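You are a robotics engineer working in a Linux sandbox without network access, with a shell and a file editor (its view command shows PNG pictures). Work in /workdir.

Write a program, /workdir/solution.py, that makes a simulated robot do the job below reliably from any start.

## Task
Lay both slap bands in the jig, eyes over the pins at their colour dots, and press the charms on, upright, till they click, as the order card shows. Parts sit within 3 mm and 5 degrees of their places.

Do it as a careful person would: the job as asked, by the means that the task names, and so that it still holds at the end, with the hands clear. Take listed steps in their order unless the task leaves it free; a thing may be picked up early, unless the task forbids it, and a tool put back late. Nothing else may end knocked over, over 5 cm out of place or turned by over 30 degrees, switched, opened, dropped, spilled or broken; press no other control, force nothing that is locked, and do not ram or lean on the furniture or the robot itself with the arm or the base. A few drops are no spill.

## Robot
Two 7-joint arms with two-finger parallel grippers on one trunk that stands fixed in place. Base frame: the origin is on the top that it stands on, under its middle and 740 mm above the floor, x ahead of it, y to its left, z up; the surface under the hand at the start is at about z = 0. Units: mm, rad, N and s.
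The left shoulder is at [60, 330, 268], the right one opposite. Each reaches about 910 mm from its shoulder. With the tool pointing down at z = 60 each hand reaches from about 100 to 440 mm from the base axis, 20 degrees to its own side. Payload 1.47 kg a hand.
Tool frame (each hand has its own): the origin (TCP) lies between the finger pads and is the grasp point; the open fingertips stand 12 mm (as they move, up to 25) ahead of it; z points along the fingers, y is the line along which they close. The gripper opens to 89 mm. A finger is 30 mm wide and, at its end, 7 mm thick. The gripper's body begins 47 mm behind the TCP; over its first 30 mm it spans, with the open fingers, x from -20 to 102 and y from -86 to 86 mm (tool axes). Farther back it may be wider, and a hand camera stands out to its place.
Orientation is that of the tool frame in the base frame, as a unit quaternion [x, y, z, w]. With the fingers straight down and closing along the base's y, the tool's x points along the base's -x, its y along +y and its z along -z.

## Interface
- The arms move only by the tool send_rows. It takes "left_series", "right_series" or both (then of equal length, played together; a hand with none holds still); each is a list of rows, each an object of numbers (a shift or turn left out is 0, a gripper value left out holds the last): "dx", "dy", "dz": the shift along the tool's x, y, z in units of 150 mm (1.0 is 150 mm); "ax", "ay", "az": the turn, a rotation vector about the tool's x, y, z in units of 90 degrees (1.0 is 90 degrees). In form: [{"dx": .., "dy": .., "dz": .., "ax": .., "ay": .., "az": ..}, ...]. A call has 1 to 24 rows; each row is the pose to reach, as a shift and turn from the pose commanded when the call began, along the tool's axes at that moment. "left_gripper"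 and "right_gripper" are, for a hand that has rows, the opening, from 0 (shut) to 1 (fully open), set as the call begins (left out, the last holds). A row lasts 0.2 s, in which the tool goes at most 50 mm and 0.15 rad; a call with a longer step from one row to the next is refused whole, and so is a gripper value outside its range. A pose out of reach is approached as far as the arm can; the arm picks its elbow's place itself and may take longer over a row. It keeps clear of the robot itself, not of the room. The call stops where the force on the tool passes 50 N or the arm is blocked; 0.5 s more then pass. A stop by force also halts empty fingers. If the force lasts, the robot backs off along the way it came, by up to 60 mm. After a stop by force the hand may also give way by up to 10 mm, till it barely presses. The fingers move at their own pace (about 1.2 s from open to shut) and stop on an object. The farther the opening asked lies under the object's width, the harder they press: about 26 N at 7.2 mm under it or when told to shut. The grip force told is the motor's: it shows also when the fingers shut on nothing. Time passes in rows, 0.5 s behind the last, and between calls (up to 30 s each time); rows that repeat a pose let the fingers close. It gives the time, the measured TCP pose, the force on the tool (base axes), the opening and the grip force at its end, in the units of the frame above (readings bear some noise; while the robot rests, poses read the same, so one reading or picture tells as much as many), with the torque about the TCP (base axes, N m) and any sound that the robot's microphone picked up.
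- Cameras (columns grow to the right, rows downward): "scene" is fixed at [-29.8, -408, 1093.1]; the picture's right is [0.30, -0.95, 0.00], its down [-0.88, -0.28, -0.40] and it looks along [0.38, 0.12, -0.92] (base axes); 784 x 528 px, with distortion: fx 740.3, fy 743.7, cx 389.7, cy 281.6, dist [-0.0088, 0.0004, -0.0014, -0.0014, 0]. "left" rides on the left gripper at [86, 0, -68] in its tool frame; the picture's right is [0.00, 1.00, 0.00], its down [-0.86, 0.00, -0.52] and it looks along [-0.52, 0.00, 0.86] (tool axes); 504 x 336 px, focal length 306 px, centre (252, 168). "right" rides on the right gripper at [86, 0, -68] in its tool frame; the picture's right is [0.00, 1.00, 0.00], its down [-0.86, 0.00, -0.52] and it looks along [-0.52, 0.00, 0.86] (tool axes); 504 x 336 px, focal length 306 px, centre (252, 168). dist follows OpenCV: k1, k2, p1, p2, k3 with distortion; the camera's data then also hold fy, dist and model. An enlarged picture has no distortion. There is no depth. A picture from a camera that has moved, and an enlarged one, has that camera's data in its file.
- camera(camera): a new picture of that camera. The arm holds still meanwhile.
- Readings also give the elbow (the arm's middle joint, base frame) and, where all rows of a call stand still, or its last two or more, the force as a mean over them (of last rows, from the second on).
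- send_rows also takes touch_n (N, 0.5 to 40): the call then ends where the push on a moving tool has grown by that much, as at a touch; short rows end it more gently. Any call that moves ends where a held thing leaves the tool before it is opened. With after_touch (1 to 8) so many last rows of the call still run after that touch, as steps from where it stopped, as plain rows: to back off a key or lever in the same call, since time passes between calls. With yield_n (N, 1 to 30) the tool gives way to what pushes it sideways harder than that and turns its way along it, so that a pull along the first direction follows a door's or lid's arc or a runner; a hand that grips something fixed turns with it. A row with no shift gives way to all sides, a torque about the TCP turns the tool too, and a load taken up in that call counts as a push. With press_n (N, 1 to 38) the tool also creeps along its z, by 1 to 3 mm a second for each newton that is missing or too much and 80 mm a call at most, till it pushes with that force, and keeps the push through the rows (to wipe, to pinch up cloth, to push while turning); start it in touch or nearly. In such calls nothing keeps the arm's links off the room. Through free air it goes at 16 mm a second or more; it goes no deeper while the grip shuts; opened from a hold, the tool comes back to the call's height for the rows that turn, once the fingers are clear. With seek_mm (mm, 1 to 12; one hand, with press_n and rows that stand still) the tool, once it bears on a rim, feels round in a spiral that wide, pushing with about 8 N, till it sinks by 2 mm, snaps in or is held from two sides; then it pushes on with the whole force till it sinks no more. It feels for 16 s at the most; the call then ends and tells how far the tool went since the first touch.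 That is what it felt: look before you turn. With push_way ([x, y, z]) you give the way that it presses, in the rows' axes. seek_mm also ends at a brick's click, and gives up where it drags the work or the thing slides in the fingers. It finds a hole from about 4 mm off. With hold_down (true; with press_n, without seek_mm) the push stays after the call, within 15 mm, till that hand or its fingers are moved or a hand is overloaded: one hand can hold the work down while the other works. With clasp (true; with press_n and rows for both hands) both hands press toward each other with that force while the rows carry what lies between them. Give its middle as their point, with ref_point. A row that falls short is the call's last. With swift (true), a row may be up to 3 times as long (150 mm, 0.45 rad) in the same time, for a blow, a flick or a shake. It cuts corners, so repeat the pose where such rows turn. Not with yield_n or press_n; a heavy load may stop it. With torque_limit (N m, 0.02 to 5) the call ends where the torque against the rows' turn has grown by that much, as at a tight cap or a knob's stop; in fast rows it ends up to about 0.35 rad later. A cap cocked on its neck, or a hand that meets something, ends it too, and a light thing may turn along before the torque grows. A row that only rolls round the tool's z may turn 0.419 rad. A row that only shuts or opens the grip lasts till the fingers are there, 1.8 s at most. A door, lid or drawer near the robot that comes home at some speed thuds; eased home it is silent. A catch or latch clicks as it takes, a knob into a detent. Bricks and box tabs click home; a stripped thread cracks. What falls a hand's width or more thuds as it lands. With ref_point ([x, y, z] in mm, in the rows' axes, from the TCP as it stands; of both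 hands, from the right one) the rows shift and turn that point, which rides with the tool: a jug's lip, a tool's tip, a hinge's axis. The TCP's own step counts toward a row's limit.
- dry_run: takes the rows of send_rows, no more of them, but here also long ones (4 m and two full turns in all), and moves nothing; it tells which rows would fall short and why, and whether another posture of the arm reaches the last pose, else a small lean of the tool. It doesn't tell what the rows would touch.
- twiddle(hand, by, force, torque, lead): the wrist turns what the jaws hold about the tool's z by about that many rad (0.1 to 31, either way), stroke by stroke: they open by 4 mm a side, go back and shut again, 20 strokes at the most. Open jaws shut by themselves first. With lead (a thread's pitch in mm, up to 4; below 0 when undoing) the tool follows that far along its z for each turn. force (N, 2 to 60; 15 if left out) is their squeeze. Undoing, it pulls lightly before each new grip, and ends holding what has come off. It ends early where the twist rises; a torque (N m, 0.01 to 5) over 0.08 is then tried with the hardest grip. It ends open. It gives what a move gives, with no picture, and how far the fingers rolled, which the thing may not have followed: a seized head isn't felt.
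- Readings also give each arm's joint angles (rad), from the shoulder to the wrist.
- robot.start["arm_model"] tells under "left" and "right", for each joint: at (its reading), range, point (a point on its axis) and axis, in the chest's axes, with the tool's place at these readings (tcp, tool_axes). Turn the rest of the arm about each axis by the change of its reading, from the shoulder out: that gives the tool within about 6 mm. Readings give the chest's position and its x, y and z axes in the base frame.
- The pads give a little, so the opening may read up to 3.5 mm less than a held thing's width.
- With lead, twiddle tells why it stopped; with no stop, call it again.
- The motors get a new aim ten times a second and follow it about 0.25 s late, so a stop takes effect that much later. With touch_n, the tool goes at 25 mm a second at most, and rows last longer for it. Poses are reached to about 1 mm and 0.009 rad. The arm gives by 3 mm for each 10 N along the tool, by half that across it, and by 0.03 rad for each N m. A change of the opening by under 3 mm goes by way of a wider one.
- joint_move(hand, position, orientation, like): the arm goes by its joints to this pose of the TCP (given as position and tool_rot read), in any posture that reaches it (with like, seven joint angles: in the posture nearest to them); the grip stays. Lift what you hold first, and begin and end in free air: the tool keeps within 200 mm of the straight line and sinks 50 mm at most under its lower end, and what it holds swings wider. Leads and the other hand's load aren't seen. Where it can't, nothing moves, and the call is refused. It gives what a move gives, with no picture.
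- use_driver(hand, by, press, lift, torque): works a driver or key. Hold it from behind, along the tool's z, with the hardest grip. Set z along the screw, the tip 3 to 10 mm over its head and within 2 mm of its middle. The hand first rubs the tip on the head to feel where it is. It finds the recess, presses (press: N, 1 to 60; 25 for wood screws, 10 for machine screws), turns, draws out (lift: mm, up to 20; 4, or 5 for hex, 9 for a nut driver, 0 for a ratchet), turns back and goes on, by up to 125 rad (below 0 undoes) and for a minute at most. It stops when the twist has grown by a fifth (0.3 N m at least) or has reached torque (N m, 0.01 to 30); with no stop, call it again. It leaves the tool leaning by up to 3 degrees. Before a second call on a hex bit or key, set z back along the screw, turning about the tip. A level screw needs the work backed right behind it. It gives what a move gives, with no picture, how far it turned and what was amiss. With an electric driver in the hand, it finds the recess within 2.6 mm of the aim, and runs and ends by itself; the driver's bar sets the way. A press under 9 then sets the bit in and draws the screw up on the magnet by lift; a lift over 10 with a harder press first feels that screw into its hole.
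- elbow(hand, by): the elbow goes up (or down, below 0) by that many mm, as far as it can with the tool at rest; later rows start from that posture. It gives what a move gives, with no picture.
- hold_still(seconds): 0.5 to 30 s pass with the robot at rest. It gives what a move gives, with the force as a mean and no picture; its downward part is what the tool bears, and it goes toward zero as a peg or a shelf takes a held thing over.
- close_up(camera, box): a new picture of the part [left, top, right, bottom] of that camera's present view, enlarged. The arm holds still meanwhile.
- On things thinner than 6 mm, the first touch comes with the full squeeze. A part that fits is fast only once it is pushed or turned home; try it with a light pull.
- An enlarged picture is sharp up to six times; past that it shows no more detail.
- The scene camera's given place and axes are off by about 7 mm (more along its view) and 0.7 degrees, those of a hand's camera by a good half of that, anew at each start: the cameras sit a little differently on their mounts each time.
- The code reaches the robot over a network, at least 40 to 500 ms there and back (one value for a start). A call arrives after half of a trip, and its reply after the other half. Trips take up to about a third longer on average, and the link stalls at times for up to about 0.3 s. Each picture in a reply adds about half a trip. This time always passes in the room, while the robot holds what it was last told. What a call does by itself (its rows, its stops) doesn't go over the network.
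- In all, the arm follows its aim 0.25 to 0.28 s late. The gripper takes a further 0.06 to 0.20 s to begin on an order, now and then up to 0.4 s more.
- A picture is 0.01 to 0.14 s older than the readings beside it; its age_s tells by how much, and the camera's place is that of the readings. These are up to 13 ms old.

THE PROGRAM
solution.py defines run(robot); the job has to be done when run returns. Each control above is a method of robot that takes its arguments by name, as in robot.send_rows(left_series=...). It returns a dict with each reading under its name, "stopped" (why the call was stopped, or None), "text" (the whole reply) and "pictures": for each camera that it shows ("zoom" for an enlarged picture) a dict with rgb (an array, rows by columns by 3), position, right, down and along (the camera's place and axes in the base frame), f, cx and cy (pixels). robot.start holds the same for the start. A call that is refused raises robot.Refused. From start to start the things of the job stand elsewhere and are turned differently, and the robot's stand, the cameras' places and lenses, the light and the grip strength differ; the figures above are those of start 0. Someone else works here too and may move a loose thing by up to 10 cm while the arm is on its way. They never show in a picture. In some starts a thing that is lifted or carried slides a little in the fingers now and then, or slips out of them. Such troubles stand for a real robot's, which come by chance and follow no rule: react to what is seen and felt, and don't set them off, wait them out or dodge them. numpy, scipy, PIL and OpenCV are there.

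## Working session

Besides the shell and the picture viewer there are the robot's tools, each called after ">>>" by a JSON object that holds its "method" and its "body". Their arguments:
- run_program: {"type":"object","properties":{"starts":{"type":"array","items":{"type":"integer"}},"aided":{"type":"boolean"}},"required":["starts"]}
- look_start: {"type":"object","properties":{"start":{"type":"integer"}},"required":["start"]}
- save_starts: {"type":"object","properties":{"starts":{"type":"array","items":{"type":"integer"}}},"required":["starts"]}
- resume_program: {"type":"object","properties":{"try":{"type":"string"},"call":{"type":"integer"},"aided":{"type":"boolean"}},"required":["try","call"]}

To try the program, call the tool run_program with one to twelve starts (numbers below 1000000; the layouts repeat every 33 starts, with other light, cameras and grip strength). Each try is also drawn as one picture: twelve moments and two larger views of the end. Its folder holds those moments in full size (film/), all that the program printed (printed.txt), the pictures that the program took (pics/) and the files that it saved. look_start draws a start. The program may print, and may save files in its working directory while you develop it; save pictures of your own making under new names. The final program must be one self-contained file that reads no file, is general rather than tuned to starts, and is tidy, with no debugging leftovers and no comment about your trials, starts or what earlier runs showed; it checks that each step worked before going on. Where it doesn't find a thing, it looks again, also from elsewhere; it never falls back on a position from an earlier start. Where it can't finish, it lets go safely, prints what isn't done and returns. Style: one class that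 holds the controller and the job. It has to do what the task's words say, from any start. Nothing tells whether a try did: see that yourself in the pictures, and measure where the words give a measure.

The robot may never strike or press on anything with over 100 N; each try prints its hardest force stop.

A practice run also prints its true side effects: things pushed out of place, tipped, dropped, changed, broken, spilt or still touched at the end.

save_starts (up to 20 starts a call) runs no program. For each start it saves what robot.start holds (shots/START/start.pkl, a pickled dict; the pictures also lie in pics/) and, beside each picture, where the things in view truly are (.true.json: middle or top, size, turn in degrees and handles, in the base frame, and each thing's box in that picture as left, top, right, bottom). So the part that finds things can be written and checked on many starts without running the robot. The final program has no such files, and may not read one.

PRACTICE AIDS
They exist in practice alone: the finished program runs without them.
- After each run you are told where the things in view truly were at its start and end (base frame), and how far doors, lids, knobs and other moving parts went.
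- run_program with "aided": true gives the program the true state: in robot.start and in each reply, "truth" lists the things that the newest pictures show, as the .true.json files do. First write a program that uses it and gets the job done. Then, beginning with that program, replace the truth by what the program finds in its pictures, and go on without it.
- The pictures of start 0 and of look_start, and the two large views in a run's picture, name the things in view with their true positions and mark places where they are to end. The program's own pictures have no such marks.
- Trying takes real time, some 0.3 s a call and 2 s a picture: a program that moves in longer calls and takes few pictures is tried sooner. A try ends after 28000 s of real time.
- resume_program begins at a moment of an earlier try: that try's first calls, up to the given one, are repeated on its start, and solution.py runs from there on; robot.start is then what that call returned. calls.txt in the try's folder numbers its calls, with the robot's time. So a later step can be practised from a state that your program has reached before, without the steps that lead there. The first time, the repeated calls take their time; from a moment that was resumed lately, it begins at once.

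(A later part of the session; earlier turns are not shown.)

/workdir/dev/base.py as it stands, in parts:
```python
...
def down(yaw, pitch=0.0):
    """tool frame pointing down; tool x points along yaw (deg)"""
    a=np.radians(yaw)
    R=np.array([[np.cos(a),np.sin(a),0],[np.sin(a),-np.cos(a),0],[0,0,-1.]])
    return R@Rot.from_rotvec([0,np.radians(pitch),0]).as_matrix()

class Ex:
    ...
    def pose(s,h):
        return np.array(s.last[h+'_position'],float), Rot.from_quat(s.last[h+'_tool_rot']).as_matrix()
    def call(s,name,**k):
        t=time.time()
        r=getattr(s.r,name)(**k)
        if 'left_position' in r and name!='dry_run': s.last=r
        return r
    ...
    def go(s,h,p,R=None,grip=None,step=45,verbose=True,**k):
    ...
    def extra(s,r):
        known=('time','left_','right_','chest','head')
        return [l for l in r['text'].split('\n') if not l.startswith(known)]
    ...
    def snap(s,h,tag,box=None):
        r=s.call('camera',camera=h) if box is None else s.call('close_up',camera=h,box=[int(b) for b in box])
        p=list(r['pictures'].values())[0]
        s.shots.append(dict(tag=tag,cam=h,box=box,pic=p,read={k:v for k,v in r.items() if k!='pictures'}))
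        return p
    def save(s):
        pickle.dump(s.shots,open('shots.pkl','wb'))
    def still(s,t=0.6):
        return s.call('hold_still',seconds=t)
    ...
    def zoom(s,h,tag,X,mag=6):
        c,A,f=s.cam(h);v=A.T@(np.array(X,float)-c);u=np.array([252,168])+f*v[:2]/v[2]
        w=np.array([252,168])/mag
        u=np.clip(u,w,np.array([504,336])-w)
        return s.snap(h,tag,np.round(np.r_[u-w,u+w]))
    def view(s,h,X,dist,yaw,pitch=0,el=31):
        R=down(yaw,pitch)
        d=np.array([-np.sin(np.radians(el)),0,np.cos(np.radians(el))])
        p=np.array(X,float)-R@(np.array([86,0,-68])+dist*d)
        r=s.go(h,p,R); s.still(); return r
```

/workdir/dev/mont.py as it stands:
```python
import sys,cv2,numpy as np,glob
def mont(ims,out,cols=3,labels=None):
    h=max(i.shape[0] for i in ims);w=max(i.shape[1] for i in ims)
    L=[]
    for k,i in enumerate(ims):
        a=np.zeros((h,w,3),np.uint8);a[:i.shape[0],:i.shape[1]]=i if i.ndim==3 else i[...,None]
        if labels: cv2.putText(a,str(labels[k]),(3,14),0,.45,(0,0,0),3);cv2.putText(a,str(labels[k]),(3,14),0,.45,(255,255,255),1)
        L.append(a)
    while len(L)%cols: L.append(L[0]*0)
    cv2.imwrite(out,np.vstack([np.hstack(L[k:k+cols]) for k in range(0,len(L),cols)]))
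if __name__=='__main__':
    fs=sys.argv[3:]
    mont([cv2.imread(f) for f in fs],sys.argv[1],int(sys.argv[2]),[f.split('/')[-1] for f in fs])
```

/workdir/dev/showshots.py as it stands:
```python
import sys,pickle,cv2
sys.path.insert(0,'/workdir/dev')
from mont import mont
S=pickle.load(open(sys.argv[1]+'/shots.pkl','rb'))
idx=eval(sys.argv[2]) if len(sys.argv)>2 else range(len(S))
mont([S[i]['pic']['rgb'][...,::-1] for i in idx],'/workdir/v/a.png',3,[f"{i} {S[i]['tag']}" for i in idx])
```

View /workdir/v/b.png

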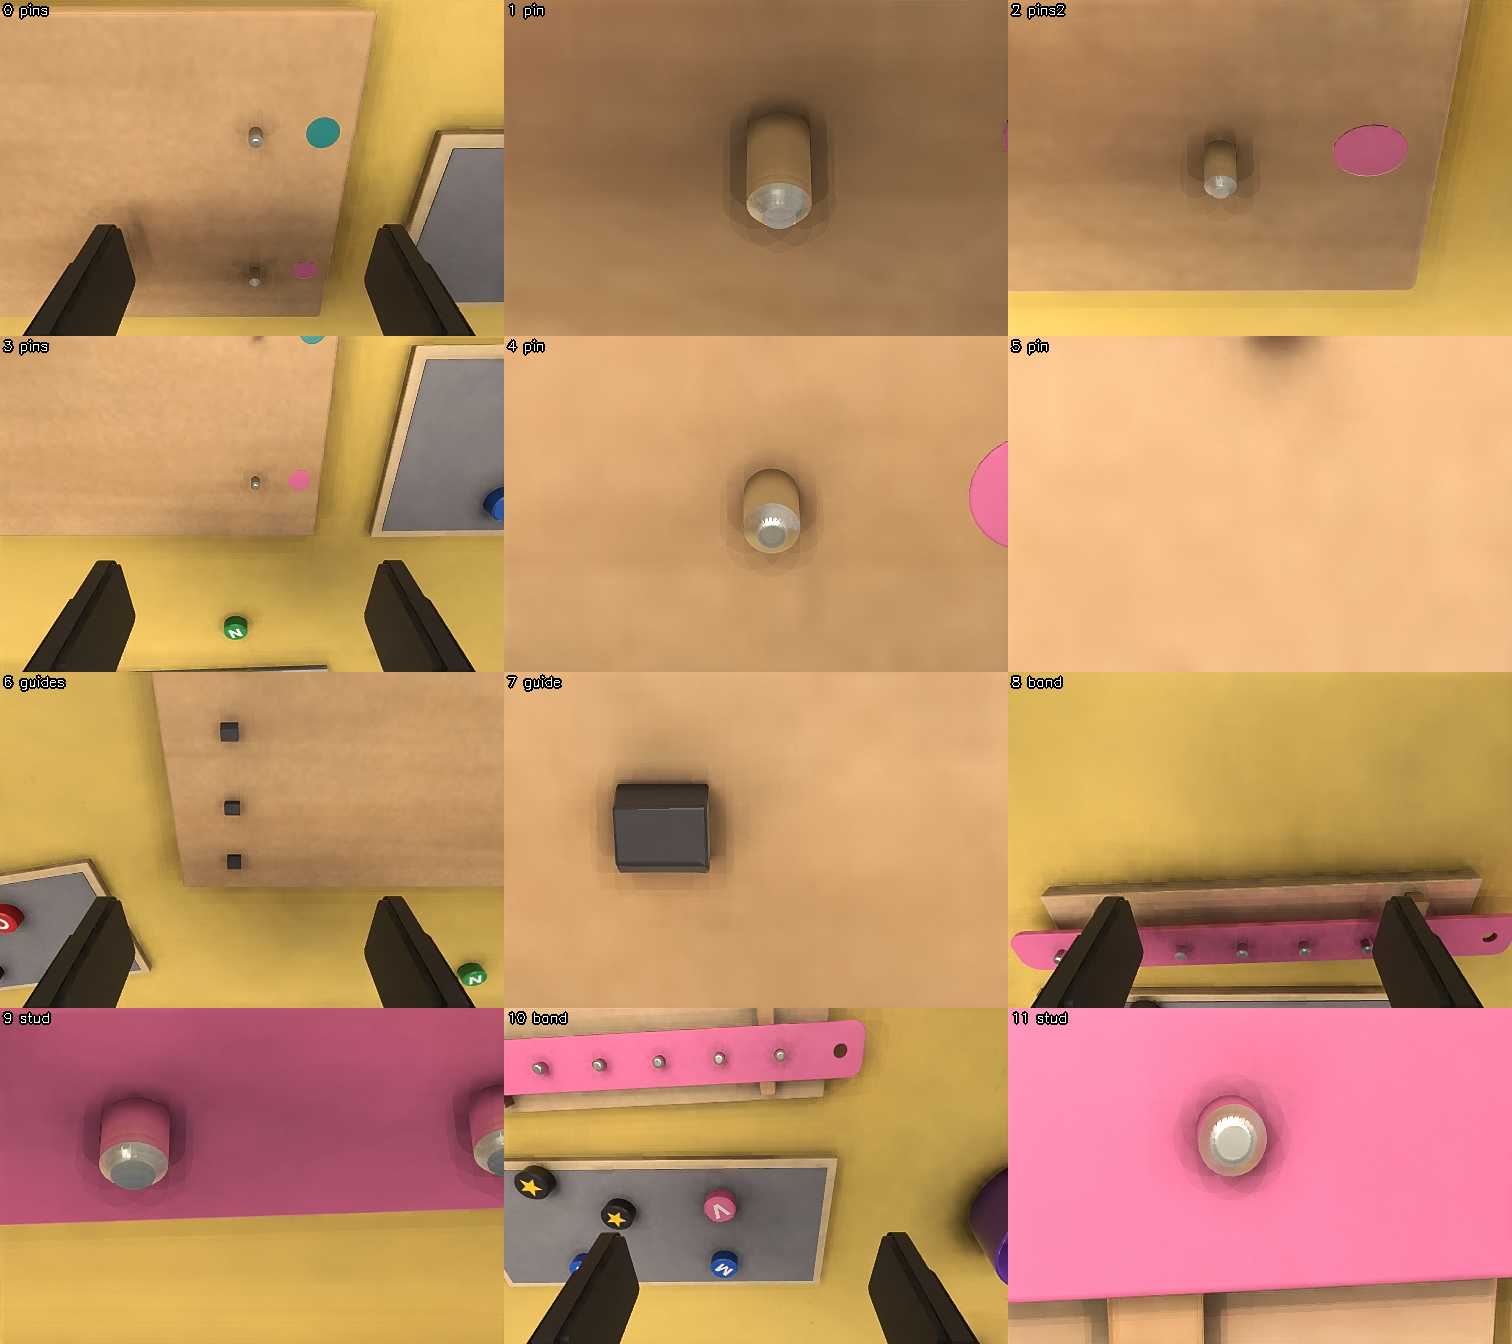

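View /workdir/v/a.png

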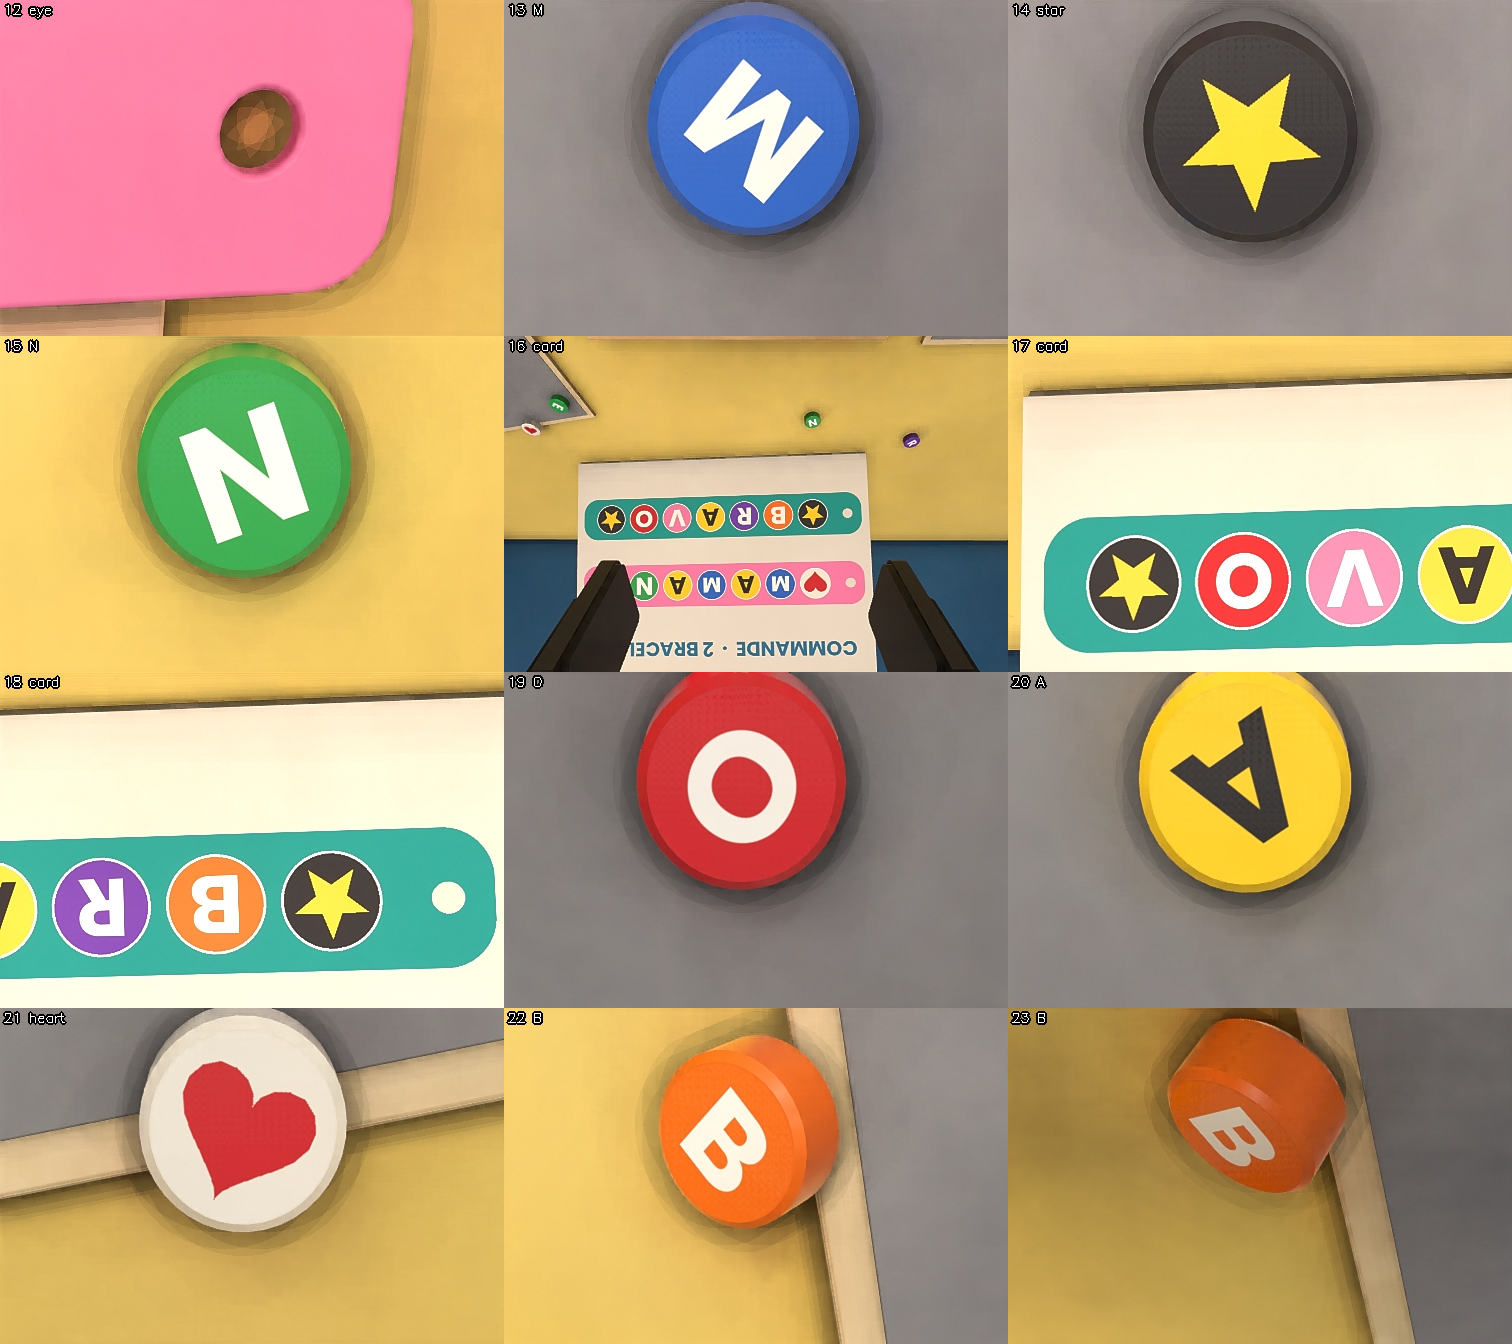

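```bash
cd /workdir; python3 -c "
import pickle,json,numpy as np
from scipy.spatial.transform import Rotation as Rot
for i in range(33):
    d=pickle.load(open(f'shots/{i}/start.pkl','rb'))
    s=''
    for h in ['left','right']:
        p=d['pictures'][h];P=np.array(d[h+'_position']);R=Rot.from_quat(d[h+'_tool_rot']).as_matrix()
        s+=f\" {p['rgb'].shape} f{p['f']} {p['cx']} {p['cy']} {p.get('dist')} {np.round(R.T@(p['position']-P),1)} {np.round(R.T@p['along'],3)}\"
    t=json.load(open(f'shots/{i}/pics/000_scene.true.json'))['things']
    if i<14: print(i,s,[x['foot_top_z'] for x in t if 'jig' in x['name']])
    else: assert t[0]['foot_top_z']==[0,28] and p['f']==305.6 and 'dist' not in p,(i,t[0],p['f'])
"
cat dev/base.py > solution.py; cat >> solution.py <<'E'

def run(robot):
    e=Ex(robot); T=time.time()
    e.go('right',[300,-560,250],down(180))
    e.go('left',[430,20,60],down(180))
    for w in [89,60,45,36,30,25,20,10,0]:
        e.go('left',[430,20,32],down(180),grip=w/89,verbose=False); e.still(1.2)
        z0=e.last['left_position'][2]
        rows=e.rows('left',[430,20,5],down(180),step=1.2)
        r=e.call('send_rows',left_series=rows,touch_n=3)
        r2=e.still(0.6)
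        print(w,r['stopped'],r['left_position'],r['left_wrist_force'],r2['left_position'],r2['left_wrist_force'],r2['left_width'],e.extra(r))
    e.go('left',[430,20,150],down(180),grip=1)
    print('real',time.time()-T,e.last['time'])
    J=[303,-150,20]
    for yaw,pitch,d in [(180,0,260),(180,25,260),(90,0,260),(90,25,260),(0,0,260),(0,20,260),(-90,0,260)]:
        R=down(yaw,pitch)
        e.go('left',[330,-100,230],down((yaw+(np.degrees(np.arctan2(*e.pose('left')[1][1::-1,0]))-yaw+180)%360/2-90)),verbose=False)
        e.view('left',J,d,yaw,pitch,24)
        e.snap('left','jig',[0,0,504,336])
        e.zoom('left','pins',[303,-38,20],4)
        e.zoom('left','guides',[303,-250,20],2.5)
    print('real',time.time()-T,e.last['time'])
    B=[214,166,19]
    e.go('left',[300,100,200],down(0))
    for yaw,pitch,d in [(0,0,220),(90,0,220),(90,20,220),(170,0,220),(170,25,200)]:
        e.view('left',B,d,yaw,pitch,24)
        e.snap('left','band',[0,0,504,336])
        e.zoom('left','eye',[209,255,19],4)
        e.zoom('left','end',[219,70,19],4)
    e.save()
    print('real',time.time()-T,e.last['time'])
E
```

```text
0  (336, 504, 3) f305.6 252.0 168.0 None [ 86.9  -1.1 -68. ] [-0.518 -0.     0.856] (336, 504, 3) f305.6 252.0 168.0 None [ 87.2  -0.9 -67.3] [-0.518 -0.     0.856] [[0.0, 28.0]]
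1  (336, 504, 3) f305.6 252.0 168.0 None [ 87.6   0.3 -68.1] [-0.518  0.001  0.856] (336, 504, 3) f305.6 252.0 168.0 None [ 87.3   0.7 -67.2] [-0.518  0.001  0.856] [[0.0, 28.0]]
2  (336, 504, 3) f305.6 252.0 168.0 None [ 85.5  -0.1 -67.9] [-0.518 -0.001  0.856] (336, 504, 3) f305.6 252.0 168.0 None [ 85.6  -0.8 -67.1] [-0.518 -0.001  0.856] [[0.0, 28.0]]
3  (336, 504, 3) f305.6 252.0 168.0 None [ 86.9  -1.1 -68.1] [-0.516  0.002  0.856] (336, 504, 3) f305.6 252.0 168.0 None [ 87.3  -0.8 -67.3] [-0.516  0.001  0.856] [[0.0, 28.0]]
4  (336, 504, 3) f305.6 252.0 168.0 None [ 86.2  -1.  -68.2] [-0.516  0.     0.857] (336, 504, 3) f305.6 252.0 168.0 None [ 86.7  -0.6 -67.2] [-0.516 -0.     0.857] [[0.0, 28.0]]
5  (336, 504, 3) f305.6 252.0 168.0 None [ 85.7  -1.3 -68. ] [-0.516 -0.001  0.856] (336, 504, 3) f305.6 252.0 168.0 None [ 86.4  -1.3 -67.2] [-0.516 -0.001  0.856] [[0.0, 28.0]]
6  (336, 504, 3) f305.6 252.0 168.0 None [ 86.   -0.5 -68.1] [-0.518 -0.     0.856] (336, 504, 3) f305.6 252.0 168.0 None [ 86.3  -1.  -67.2] [-0.517 -0.001  0.856] [[0.0, 28.0]]
7  (336, 504, 3) f305.6 252.0 168.0 None [ 87.3  -0.3 -68.1] [-0.517 -0.     0.856] (336, 504, 3) f305.6 252.0 168.0 None [ 87.4   0.1 -67.2] [-0.517  0.     0.856] [[0.0, 28.0]]
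8  (336, 504, 3) f305.6 252.0 168.0 None [ 86.6   1.2 -68.1] [-0.518 -0.001  0.855] (336, 504, 3) f305.6 252.0 168.0 None [ 85.7   0.8 -66.7] [-0.519 -0.001  0.855] [[0.0, 28.0]]
9  (336, 504, 3) f305.6 252.0 168.0 None [ 87.8   0.2 -68.1] [-0.517 -0.001  0.856] (336, 504, 3) f305.6 252.0 168.0 None [ 87.5   0.6 -67.2] [-0.517 -0.     0.856] [[0.0, 28.0]]
10  (336, 504, 3) f305.6 252.0 168.0 None [ 87.6   0.  -68. ] [-0.517 -0.     0.856] (336, 504, 3) f305.6 252.0 168.0 None [ 87.2   0.8 -67.3] [-0.517 -0.     0.856] [[0.0, 28.0]]
11  (336, 504, 3) f305.6 252.0 168.0 None [ 87.3   0.4 -68.1] [-0.517 -0.     0.856] (336, 504, 3) f305.6 252.0 168.0 None [ 86.9   0.9 -67.5] [-0.517  0.     0.856] [[0.0, 28.0]]
12  (336, 504, 3) f305.6 252.0 168.0 None [ 85.8  -1.  -67.7] [-0.518 -0.     0.856] (336, 504, 3) f305.6 252.0 168.0 None [ 86.5  -0.6 -67.4] [-0.517 -0.     0.856] [[0.0, 28.0]]
13  (336, 504, 3) f305.6 252.0 168.0 None [ 86.7  -0.8 -68. ] [-0.517  0.     0.856] (336, 504, 3) f305.6 252.0 168.0 None [ 87.2  -0.5 -67.4] [-0.517 -0.     0.856] [[0.0, 28.0]]
```

>>> {"method": "run_program", "body": {"starts": [9]}}

```text
start 9: the program ran to its end; ended at 116 s after 107 calls; force stops 0; side effects: none; picture: runs/006_start9/film.png
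truly, at the start (base frame, mm): band jig middle [303.0, -150.0, 14.0], turned -90.0 degrees; slap band middle [214.0, 166.0, 18.0], turned -87.0 degrees; slap band middle [225.0, -472.0, 18.0], turned -93.0 degrees; heart charm middle [310.0, -581.0, 5.0], turned 81.0 degrees; letter m charm middle [535.0, 252.0, 5.0], turned 144.0 degrees; letter a charm middle [469.0, -535.0, 12.0], turned -1.0 degrees; letter m charm middle [357.0, 207.0, 12.0], turned -130.0 degrees; letter a charm middle [297.0, -496.0, 5.0], turned -110.0 degrees; letter n charm middle [485.0, -62.0, 5.0], turned -70.0 degrees; heart charm middle [492.0, -415.0, 12.0], turned 66.0 degrees; star charm middle [310.0, 141.0, 12.0], turned -87.0 degrees; letter b charm middle [447.0, -600.0, 9.0], turned 40.0 degrees; letter r charm middle [520.0, 77.0, 5.0], turned 46.0 degrees; letter a charm middle [421.0, -471.0, 12.0], turned -57.0 degrees; letter v charm middle [303.0, 208.0, 12.0], turned -64.0 degrees; letter o charm middle [412.0, -420.0, 12.0], turned -35.0 degrees
truly, at the end (base frame, mm): band jig middle [303.0, -150.0, 14.0], turned -90.0 degrees; slap band middle [214.0, 166.0, 18.0], turned -87.0 degrees; slap band middle [225.0, -472.0, 18.0], turned -93.0 degrees; heart charm middle [310.0, -581.0, 5.0], turned 81.0 degrees; letter m charm middle [535.0, 252.0, 5.0], turned 144.0 degrees; letter a charm middle [469.0, -535.0, 12.0], turned -1.0 degrees; letter a charm middle [297.0, -496.0, 5.0], turned -110.0 degrees; letter n charm middle [485.0, -62.0, 5.0], turned -70.0 degrees; heart charm middle [492.0, -415.0, 12.0], turned 66.0 degrees; letter b charm middle [447.0, -600.0, 9.0], turned 40.0 degrees; letter r charm middle [520.0, 77.0, 5.0], turned 46.0 degrees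; letter a charm middle [421.0, -471.0, 12.0], turned -57.0 degrees; letter o charm middle [412.0, -420.0, 12.0], turned -35.0 degrees; star charm middle [285.0, 96.0, 12.0], turned -159.0 degrees; band rest middle [214.0, 166.0, 8.0], turned -87.0 degrees; beading board middle [331.0, 156.0, 4.0], turned -89.0 degrees
7 at its end (1 is at the shoulder); short by 16.0 mm and 0.052 rad)', "left joints allow a turn about the tool's z of: [0.0, -6.109]"]
go left [ 322.8 -150.   189.5] -> [307.7, -186.6, 186.9] stopped None F [-0.7, 0.5, 0.0] w 88.9 0.1 t 87.3 [] ['left hand out of reach, approached as far as the arm can: row 1 (row 1: joint 7 at its end (1 is at the shoulder); short by 3.0 mm and 0.122 rad)', "left joints allow a turn about the tool's z of: [0.0, -6.109]"]
go left [ 263.6 -150.   186.1] -> [308.7, -183.0, 187.8] stopped None F [-1.1, 0.5, 1.2] w 88.9 0.0 t 90.8 [] ['left hand out of reach, approached as far as the arm can: row 1 (row 1: joint 7 at its end (1 is at the shoulder); short by 5.0 mm and 0.122 rad)', "left joints allow a turn about the tool's z of: [0.0, -6.109]"]
go left [ 303.  -169.8  189.5] -> [309.0, -181.8, 186.7] stopped None F [0.1, 0.1, 0.4] w 88.9 0.0 t 94.2 [] ['left hand out of reach, approached as far as the arm can: row 1 (row 1: joint 7 at its end (1 is at the shoulder); short by 1.0 mm and 0.14 rad)', "left joints allow a turn about the tool's z of: [0.0, -6.109]"]
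real 216.75245070457458 95.5
go left [300 100 200] -> [309.5, -178.5, 186.7] stopped None F [0.0, -0.2, 0.4] w 88.9 0.0 t 96.8 [] ['left hand out of reach, approached as far as the arm can: row 1 (row 1: joint 7 at its end (1 is at the shoulder); short by 20.0 mm and 0.122 rad)', "left joints allow a turn about the tool's z of: [0.0, -6.109]"]
go left [217.5 166.  152. ] -> [305.6, -164.2, 184.4] stopped None F [0.2, 0.9, 0.4] w 88.9 0.2 t 97.6 [] ['left hand out of reach, approached as far as the arm can: row 1 (row 1: joint 7 at its end (1 is at the shoulder); short by 14.0 mm and 0.07 rad)', "left joints allow a turn about the tool's z of: [0.0, -6.109]"]
go left [214.  169.5 152. ] -> [217.5, 170.3, 153.6] stopped None F [0.0, 0.3, 0.2] w 88.9 0.1 t 102.3 [] ["left joints allow a turn about the tool's z of: [0.349, 0.0]"]
go left [214.  123.8 145.2] -> [212.4, 123.6, 145.5] stopped None F [0.1, -0.7, 0.6] w 88.9 0.2 t 105.4 [] ["left joints allow a turn about the tool's z of: [0.698, -6.283]"]
go left [210.6 166.6 152. ] -> [209.7, 167.1, 151.0] stopped None F [0.0, -0.1, 0.1] w 88.9 0.0 t 110.2 [] ["left joints allow a turn about the tool's z of: [0.349, -5.411]"]
go left [265.9 156.8 121. ] -> [264.6, 156.6, 123.3] stopped None F [0.0, 0.4, 0.3] w 88.9 0.0 t 114.2 [] ["left joints allow a turn about the tool's z of: [1.396, -5.76]"]
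real 270.87419390678406 115.4
```

```bash
cd /workdir; cut -c1-330 runs/006_start9/printed.txt | head -24; python3 dev/showshots.py runs/006_start9 "[0,1,2,3,6,9,27,28,29,30,33,34]"
```

```text
go right [ 300 -560  250] -> [299.7, -560.2, 248.4] stopped None F [0.1, -0.4, 0.4] w 89.0 0.0 t 1.6 [] ["right joints allow a turn about the tool's z of: [1.92, -6.283]"]
go left [430  20  60] -> [431.0, 20.0, 59.9] stopped None F [0.0, -0.2, 0.5] w 88.8 0.0 t 3.7 [] ["left joints allow a turn about the tool's z of: [1.222, -6.109]"]
89 stopped in row 20 (left hand): the force on the tool changed by as much as was asked; the commanded pose now lies on the row's line, as far along as the tool got [428.4, 20.1, 12.4] [0.0, 0.1, 0.7] [428.4, 20.0, 12.4] [-0.9, 0.4, 0.1] 88.8 ["left joints allow a turn about the tool's z of: [1.396, -6.283]", "stopped in row 20 
60 stopped in row 11 (left hand): the force on the tool changed by as much as was asked; the commanded pose now lies on the row's line, as far along as the tool got [430.9, 20.3, 21.2] [-0.2, -0.6, 0.8] [430.9, 20.3, 21.3] [0.9, 0.8, 0.2] 59.9 ["left joints allow a turn about the tool's z of: [1.396, -6.283]", "stopped in row 11
45 stopped in row 8 (left hand): the force on the tool changed by as much as was asked; the commanded pose now lies on the row's line, as far along as the tool got [429.7, 20.2, 23.7] [0.0, 0.3, 0.4] [429.7, 20.2, 23.7] [0.2, -0.2, 0.6] 44.6 ["left joints allow a turn about the tool's z of: [1.396, -6.283]", "stopped in row 8 (l
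36 stopped in row 9 (left hand): the force on the tool changed by as much as was asked; the commanded pose now lies on the row's line, as far along as the tool got [430.3, 19.4, 24.8] [0.0, 0.7, 0.2] [430.3, 19.5, 24.8] [0.3, 0.2, -0.3] 36.0 ["left joints allow a turn about the tool's z of: [1.396, -6.283]", "stopped in row 9 (l
30 stopped in row 8 (left hand): the force on the tool changed by as much as was asked; the commanded pose now lies on the row's line, as far along as the tool got [430.2, 20.2, 25.1] [-0.1, -0.8, -0.2] [430.2, 20.2, 25.1] [0.5, -0.5, -0.3] 30.0 ["left joints allow a turn about the tool's z of: [1.396, -6.283]", "stopped in row 
25 stopped in row 9 (left hand): the force on the tool changed by as much as was asked; the commanded pose now lies on the row's line, as far along as the tool got [430.3, 19.4, 25.3] [0.9, 0.2, 0.5] [430.2, 19.4, 25.3] [0.6, 0.0, 0.1] 24.6 ["left joints allow a turn about the tool's z of: [1.396, -6.283]", "stopped in row 9 (le
20 stopped in row 7 (left hand): the force on the tool changed by as much as was asked; the commanded pose now lies on the row's line, as far along as the tool got [429.9, 20.6, 25.5] [-0.7, 0.3, -0.6] [429.9, 20.6, 25.6] [0.8, 0.2, 0.4] 20.1 ["left joints allow a turn about the tool's z of: [1.396, -6.283]", "stopped in row 7 (
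10 stopped in row 7 (left hand): the force on the tool changed by as much as was asked; the commanded pose now lies on the row's line, as far along as the tool got [430.3, 19.8, 25.2] [0.2, 0.1, 0.1] [430.2, 19.8, 25.2] [0.0, 0.4, 0.2] 9.7 ["left joints allow a turn about the tool's z of: [1.396, -6.283]", "stopped in row 7 (lef
0 stopped in row 8 (left hand): the force on the tool changed by as much as was asked; the commanded pose now lies on the row's line, as far along as the tool got [430.3, 19.9, 24.4] [-0.1, 0.2, 0.4] [430.4, 19.9, 24.4] [0.1, -0.6, 0.2] 0.0 ["left joints allow a turn about the tool's z of: [1.396, -6.283]", "stopped in row 8 (le
go left [430  20 150] -> [428.3, 19.8, 150.2] stopped None F [0.3, -0.2, -0.2] w 63.6 0.0 t 67.0 [] ["left joints allow a turn about the tool's z of: [0.698, -5.411]"]
real 135.65865755081177 67.0
go left [ 283.2 -150.   189.5] -> [285.3, -151.1, 189.8] stopped None F [-0.5, -0.4, 0.7] w 88.9 0.0 t 69.5 [] ["left joints allow a turn about the tool's z of: [1.222, -5.061]"]
go left [ 356.7 -150.   182. ] -> [357.3, -150.5, 183.6] stopped None F [0.1, 0.4, 0.4] w 88.9 0.0 t 73.8 [] ["left joints allow a turn about the tool's z of: [1.396, -5.585]"]
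go left [ 303.  -130.2  189.5] -> [302.8, -131.7, 190.2] stopped None F [-0.8, 0.3, -0.3] w 88.9 0.0 t 79.5 [] ["left joints allow a turn about the tool's z of: [0.0, -6.283]"]
go left [ 303.  -203.7  182. ] -> [306.7, -189.1, 186.8] stopped None F [-0.3, -0.1, 0.6] w 88.9 0.0 t 84.0 [] ['left hand out of reach, approached as far as the arm can: row 4 (row 4: joint 7 at its end (1 is at the shoulder); short by 16.0 mm and 0.052 rad)', "left joints allow a turn about the tool's z of: [0.0, -6.109]"]
go left [ 322.8 -150.   189.5] -> [307.7, -186.6, 186.9] stopped None F [-0.7, 0.5, 0.0] w 88.9 0.1 t 87.3 [] ['left hand out of reach, approached as far as the arm can: row 1 (row 1: joint 7 at its end (1 is at the shoulder); short by 3.0 mm and 0.122 rad)', "left joints allow a turn about the tool's z of: [0.0, -6.109]"]
go left [ 263.6 -150.   186.1] -> [308.7, -183.0, 187.8] stopped None F [-1.1, 0.5, 1.2] w 88.9 0.0 t 90.8 [] ['left hand out of reach, approached as far as the arm can: row 1 (row 1: joint 7 at its end (1 is at the shoulder); short by 5.0 mm and 0.122 rad)', "left joints allow a turn about the tool's z of: [0.0, -6.109]"]
go left [ 303.  -169.8  189.5] -> [309.0, -181.8, 186.7] stopped None F [0.1, 0.1, 0.4] w 88.9 0.0 t 94.2 [] ['left hand out of reach, approached as far as the arm can: row 1 (row 1: joint 7 at its end (1 is at the shoulder); short by 1.0 mm and 0.14 rad)', "left joints allow a turn about the tool's z of: [0.0, -6.109]"]
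real 216.75245070457458 95.5
go left [300 100 200] -> [309.5, -178.5, 186.7] stopped None F [0.0, -0.2, 0.4] w 88.9 0.0 t 96.8 [] ['left hand out of reach, approached as far as the arm can: row 1 (row 1: joint 7 at its end (1 is at the shoulder); short by 20.0 mm and 0.122 rad)', "left joints allow a turn about the tool's z of: [0.0, -6.109]"]
go left [217.5 166.  152. ] -> [305.6, -164.2, 184.4] stopped None F [0.2, 0.9, 0.4] w 88.9 0.2 t 97.6 [] ['left hand out of reach, approached as far as the arm can: row 1 (row 1: joint 7 at its end (1 is at the shoulder); short by 14.0 mm and 0.07 rad)', "left joints allow a turn about the tool's z of: [0.0, -6.109]"]
go left [214.  169.5 152. ] -> [217.5, 170.3, 153.6] stopped None F [0.0, 0.3, 0.2] w 88.9 0.1 t 102.3 [] ["left joints allow a turn about the tool's z of: [0.349, 0.0]"]
```

View /workdir/v/a.png

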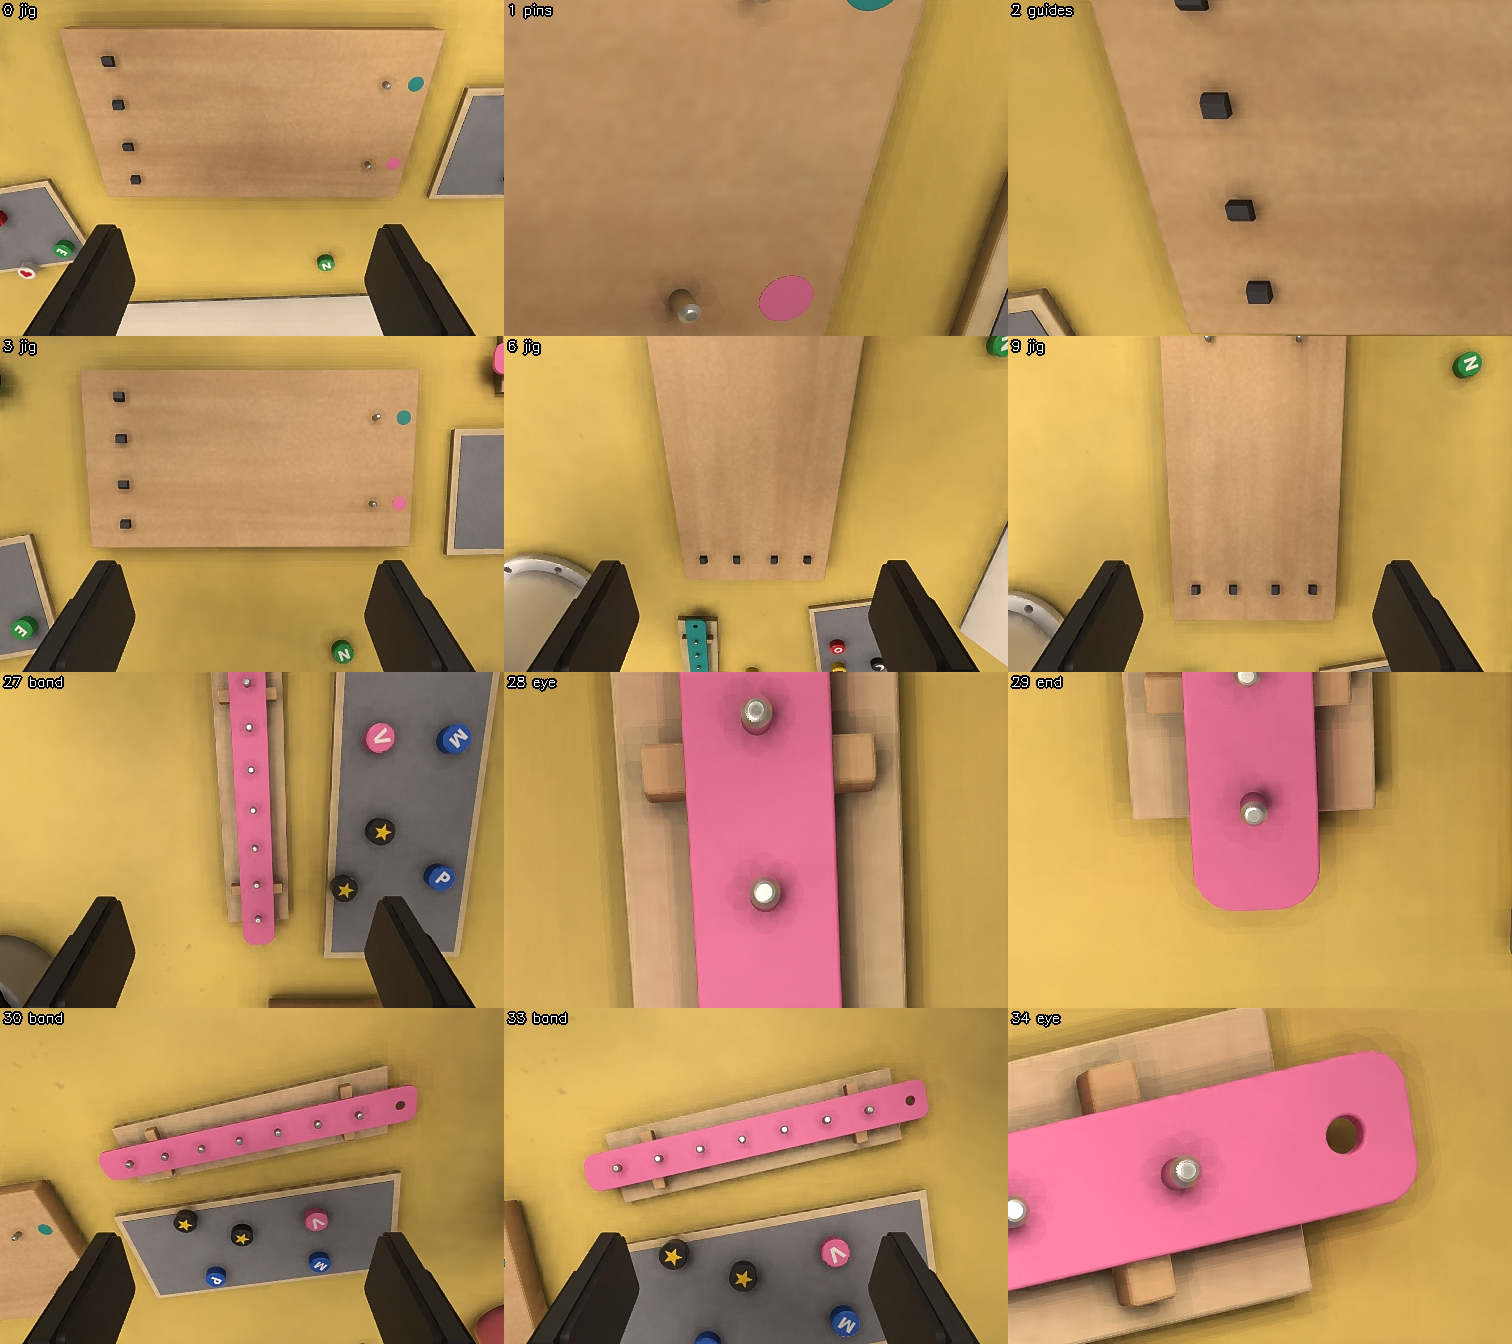

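```bash
cd /workdir; cat > dev/rect.py <<'E'
import pickle,numpy as np,cv2,sys
sys.path.insert(0,'/workdir/dev')
from mont import mont
def rect(p,O,U,V,w,h,s):
    A=np.array([p['right'],p['down'],p['along']]);C=np.array(p['position'])
    K=np.array([[p['f'],0,p['cx']-.5],[0,p['f'],p['cy']-.5],[0,0,1]])
    U=np.array(U,float);V=np.array(V,float)
    H=K@A@np.c_[U/s,V/s,np.array(O)-U*w/2-V*h/2-C]
    return cv2.warpPerspective(p['rgb'],H,(int(w*s),int(h*s)),flags=cv2.WARP_INVERSE_MAP|cv2.INTER_CUBIC)[...,::-1].copy()
if __name__=='__main__':
    S=pickle.load(open('runs/006_start9/shots.pkl','rb'))
    a=rect(S[3]['pic'],[303,-150,20],[0,-1,0],[-1,0,0],300,160,5)
    t=np.radians(-87);u=np.array([np.cos(t),np.sin(t),0]);v=np.array([u[1],-u[0],0])
    b=rect(S[33]['pic'],[214,166,19],u,v,300,60,5)
    im=np.vstack([a,b])
    for x in range(0,1501,50): cv2.line(im,(x,0),(x,1100),(0,0,0) if x!=750 else (0,0,255),1)
    for y in list(range(0,800,50))+[950]: cv2.line(im,(0,y),(1500,y),(0,0,0) if y not in(400,950) else (0,0,255),1)
    cv2.imwrite('v/a.png',im)
E
python3 dev/rect.py
```

```text
(no output)
```

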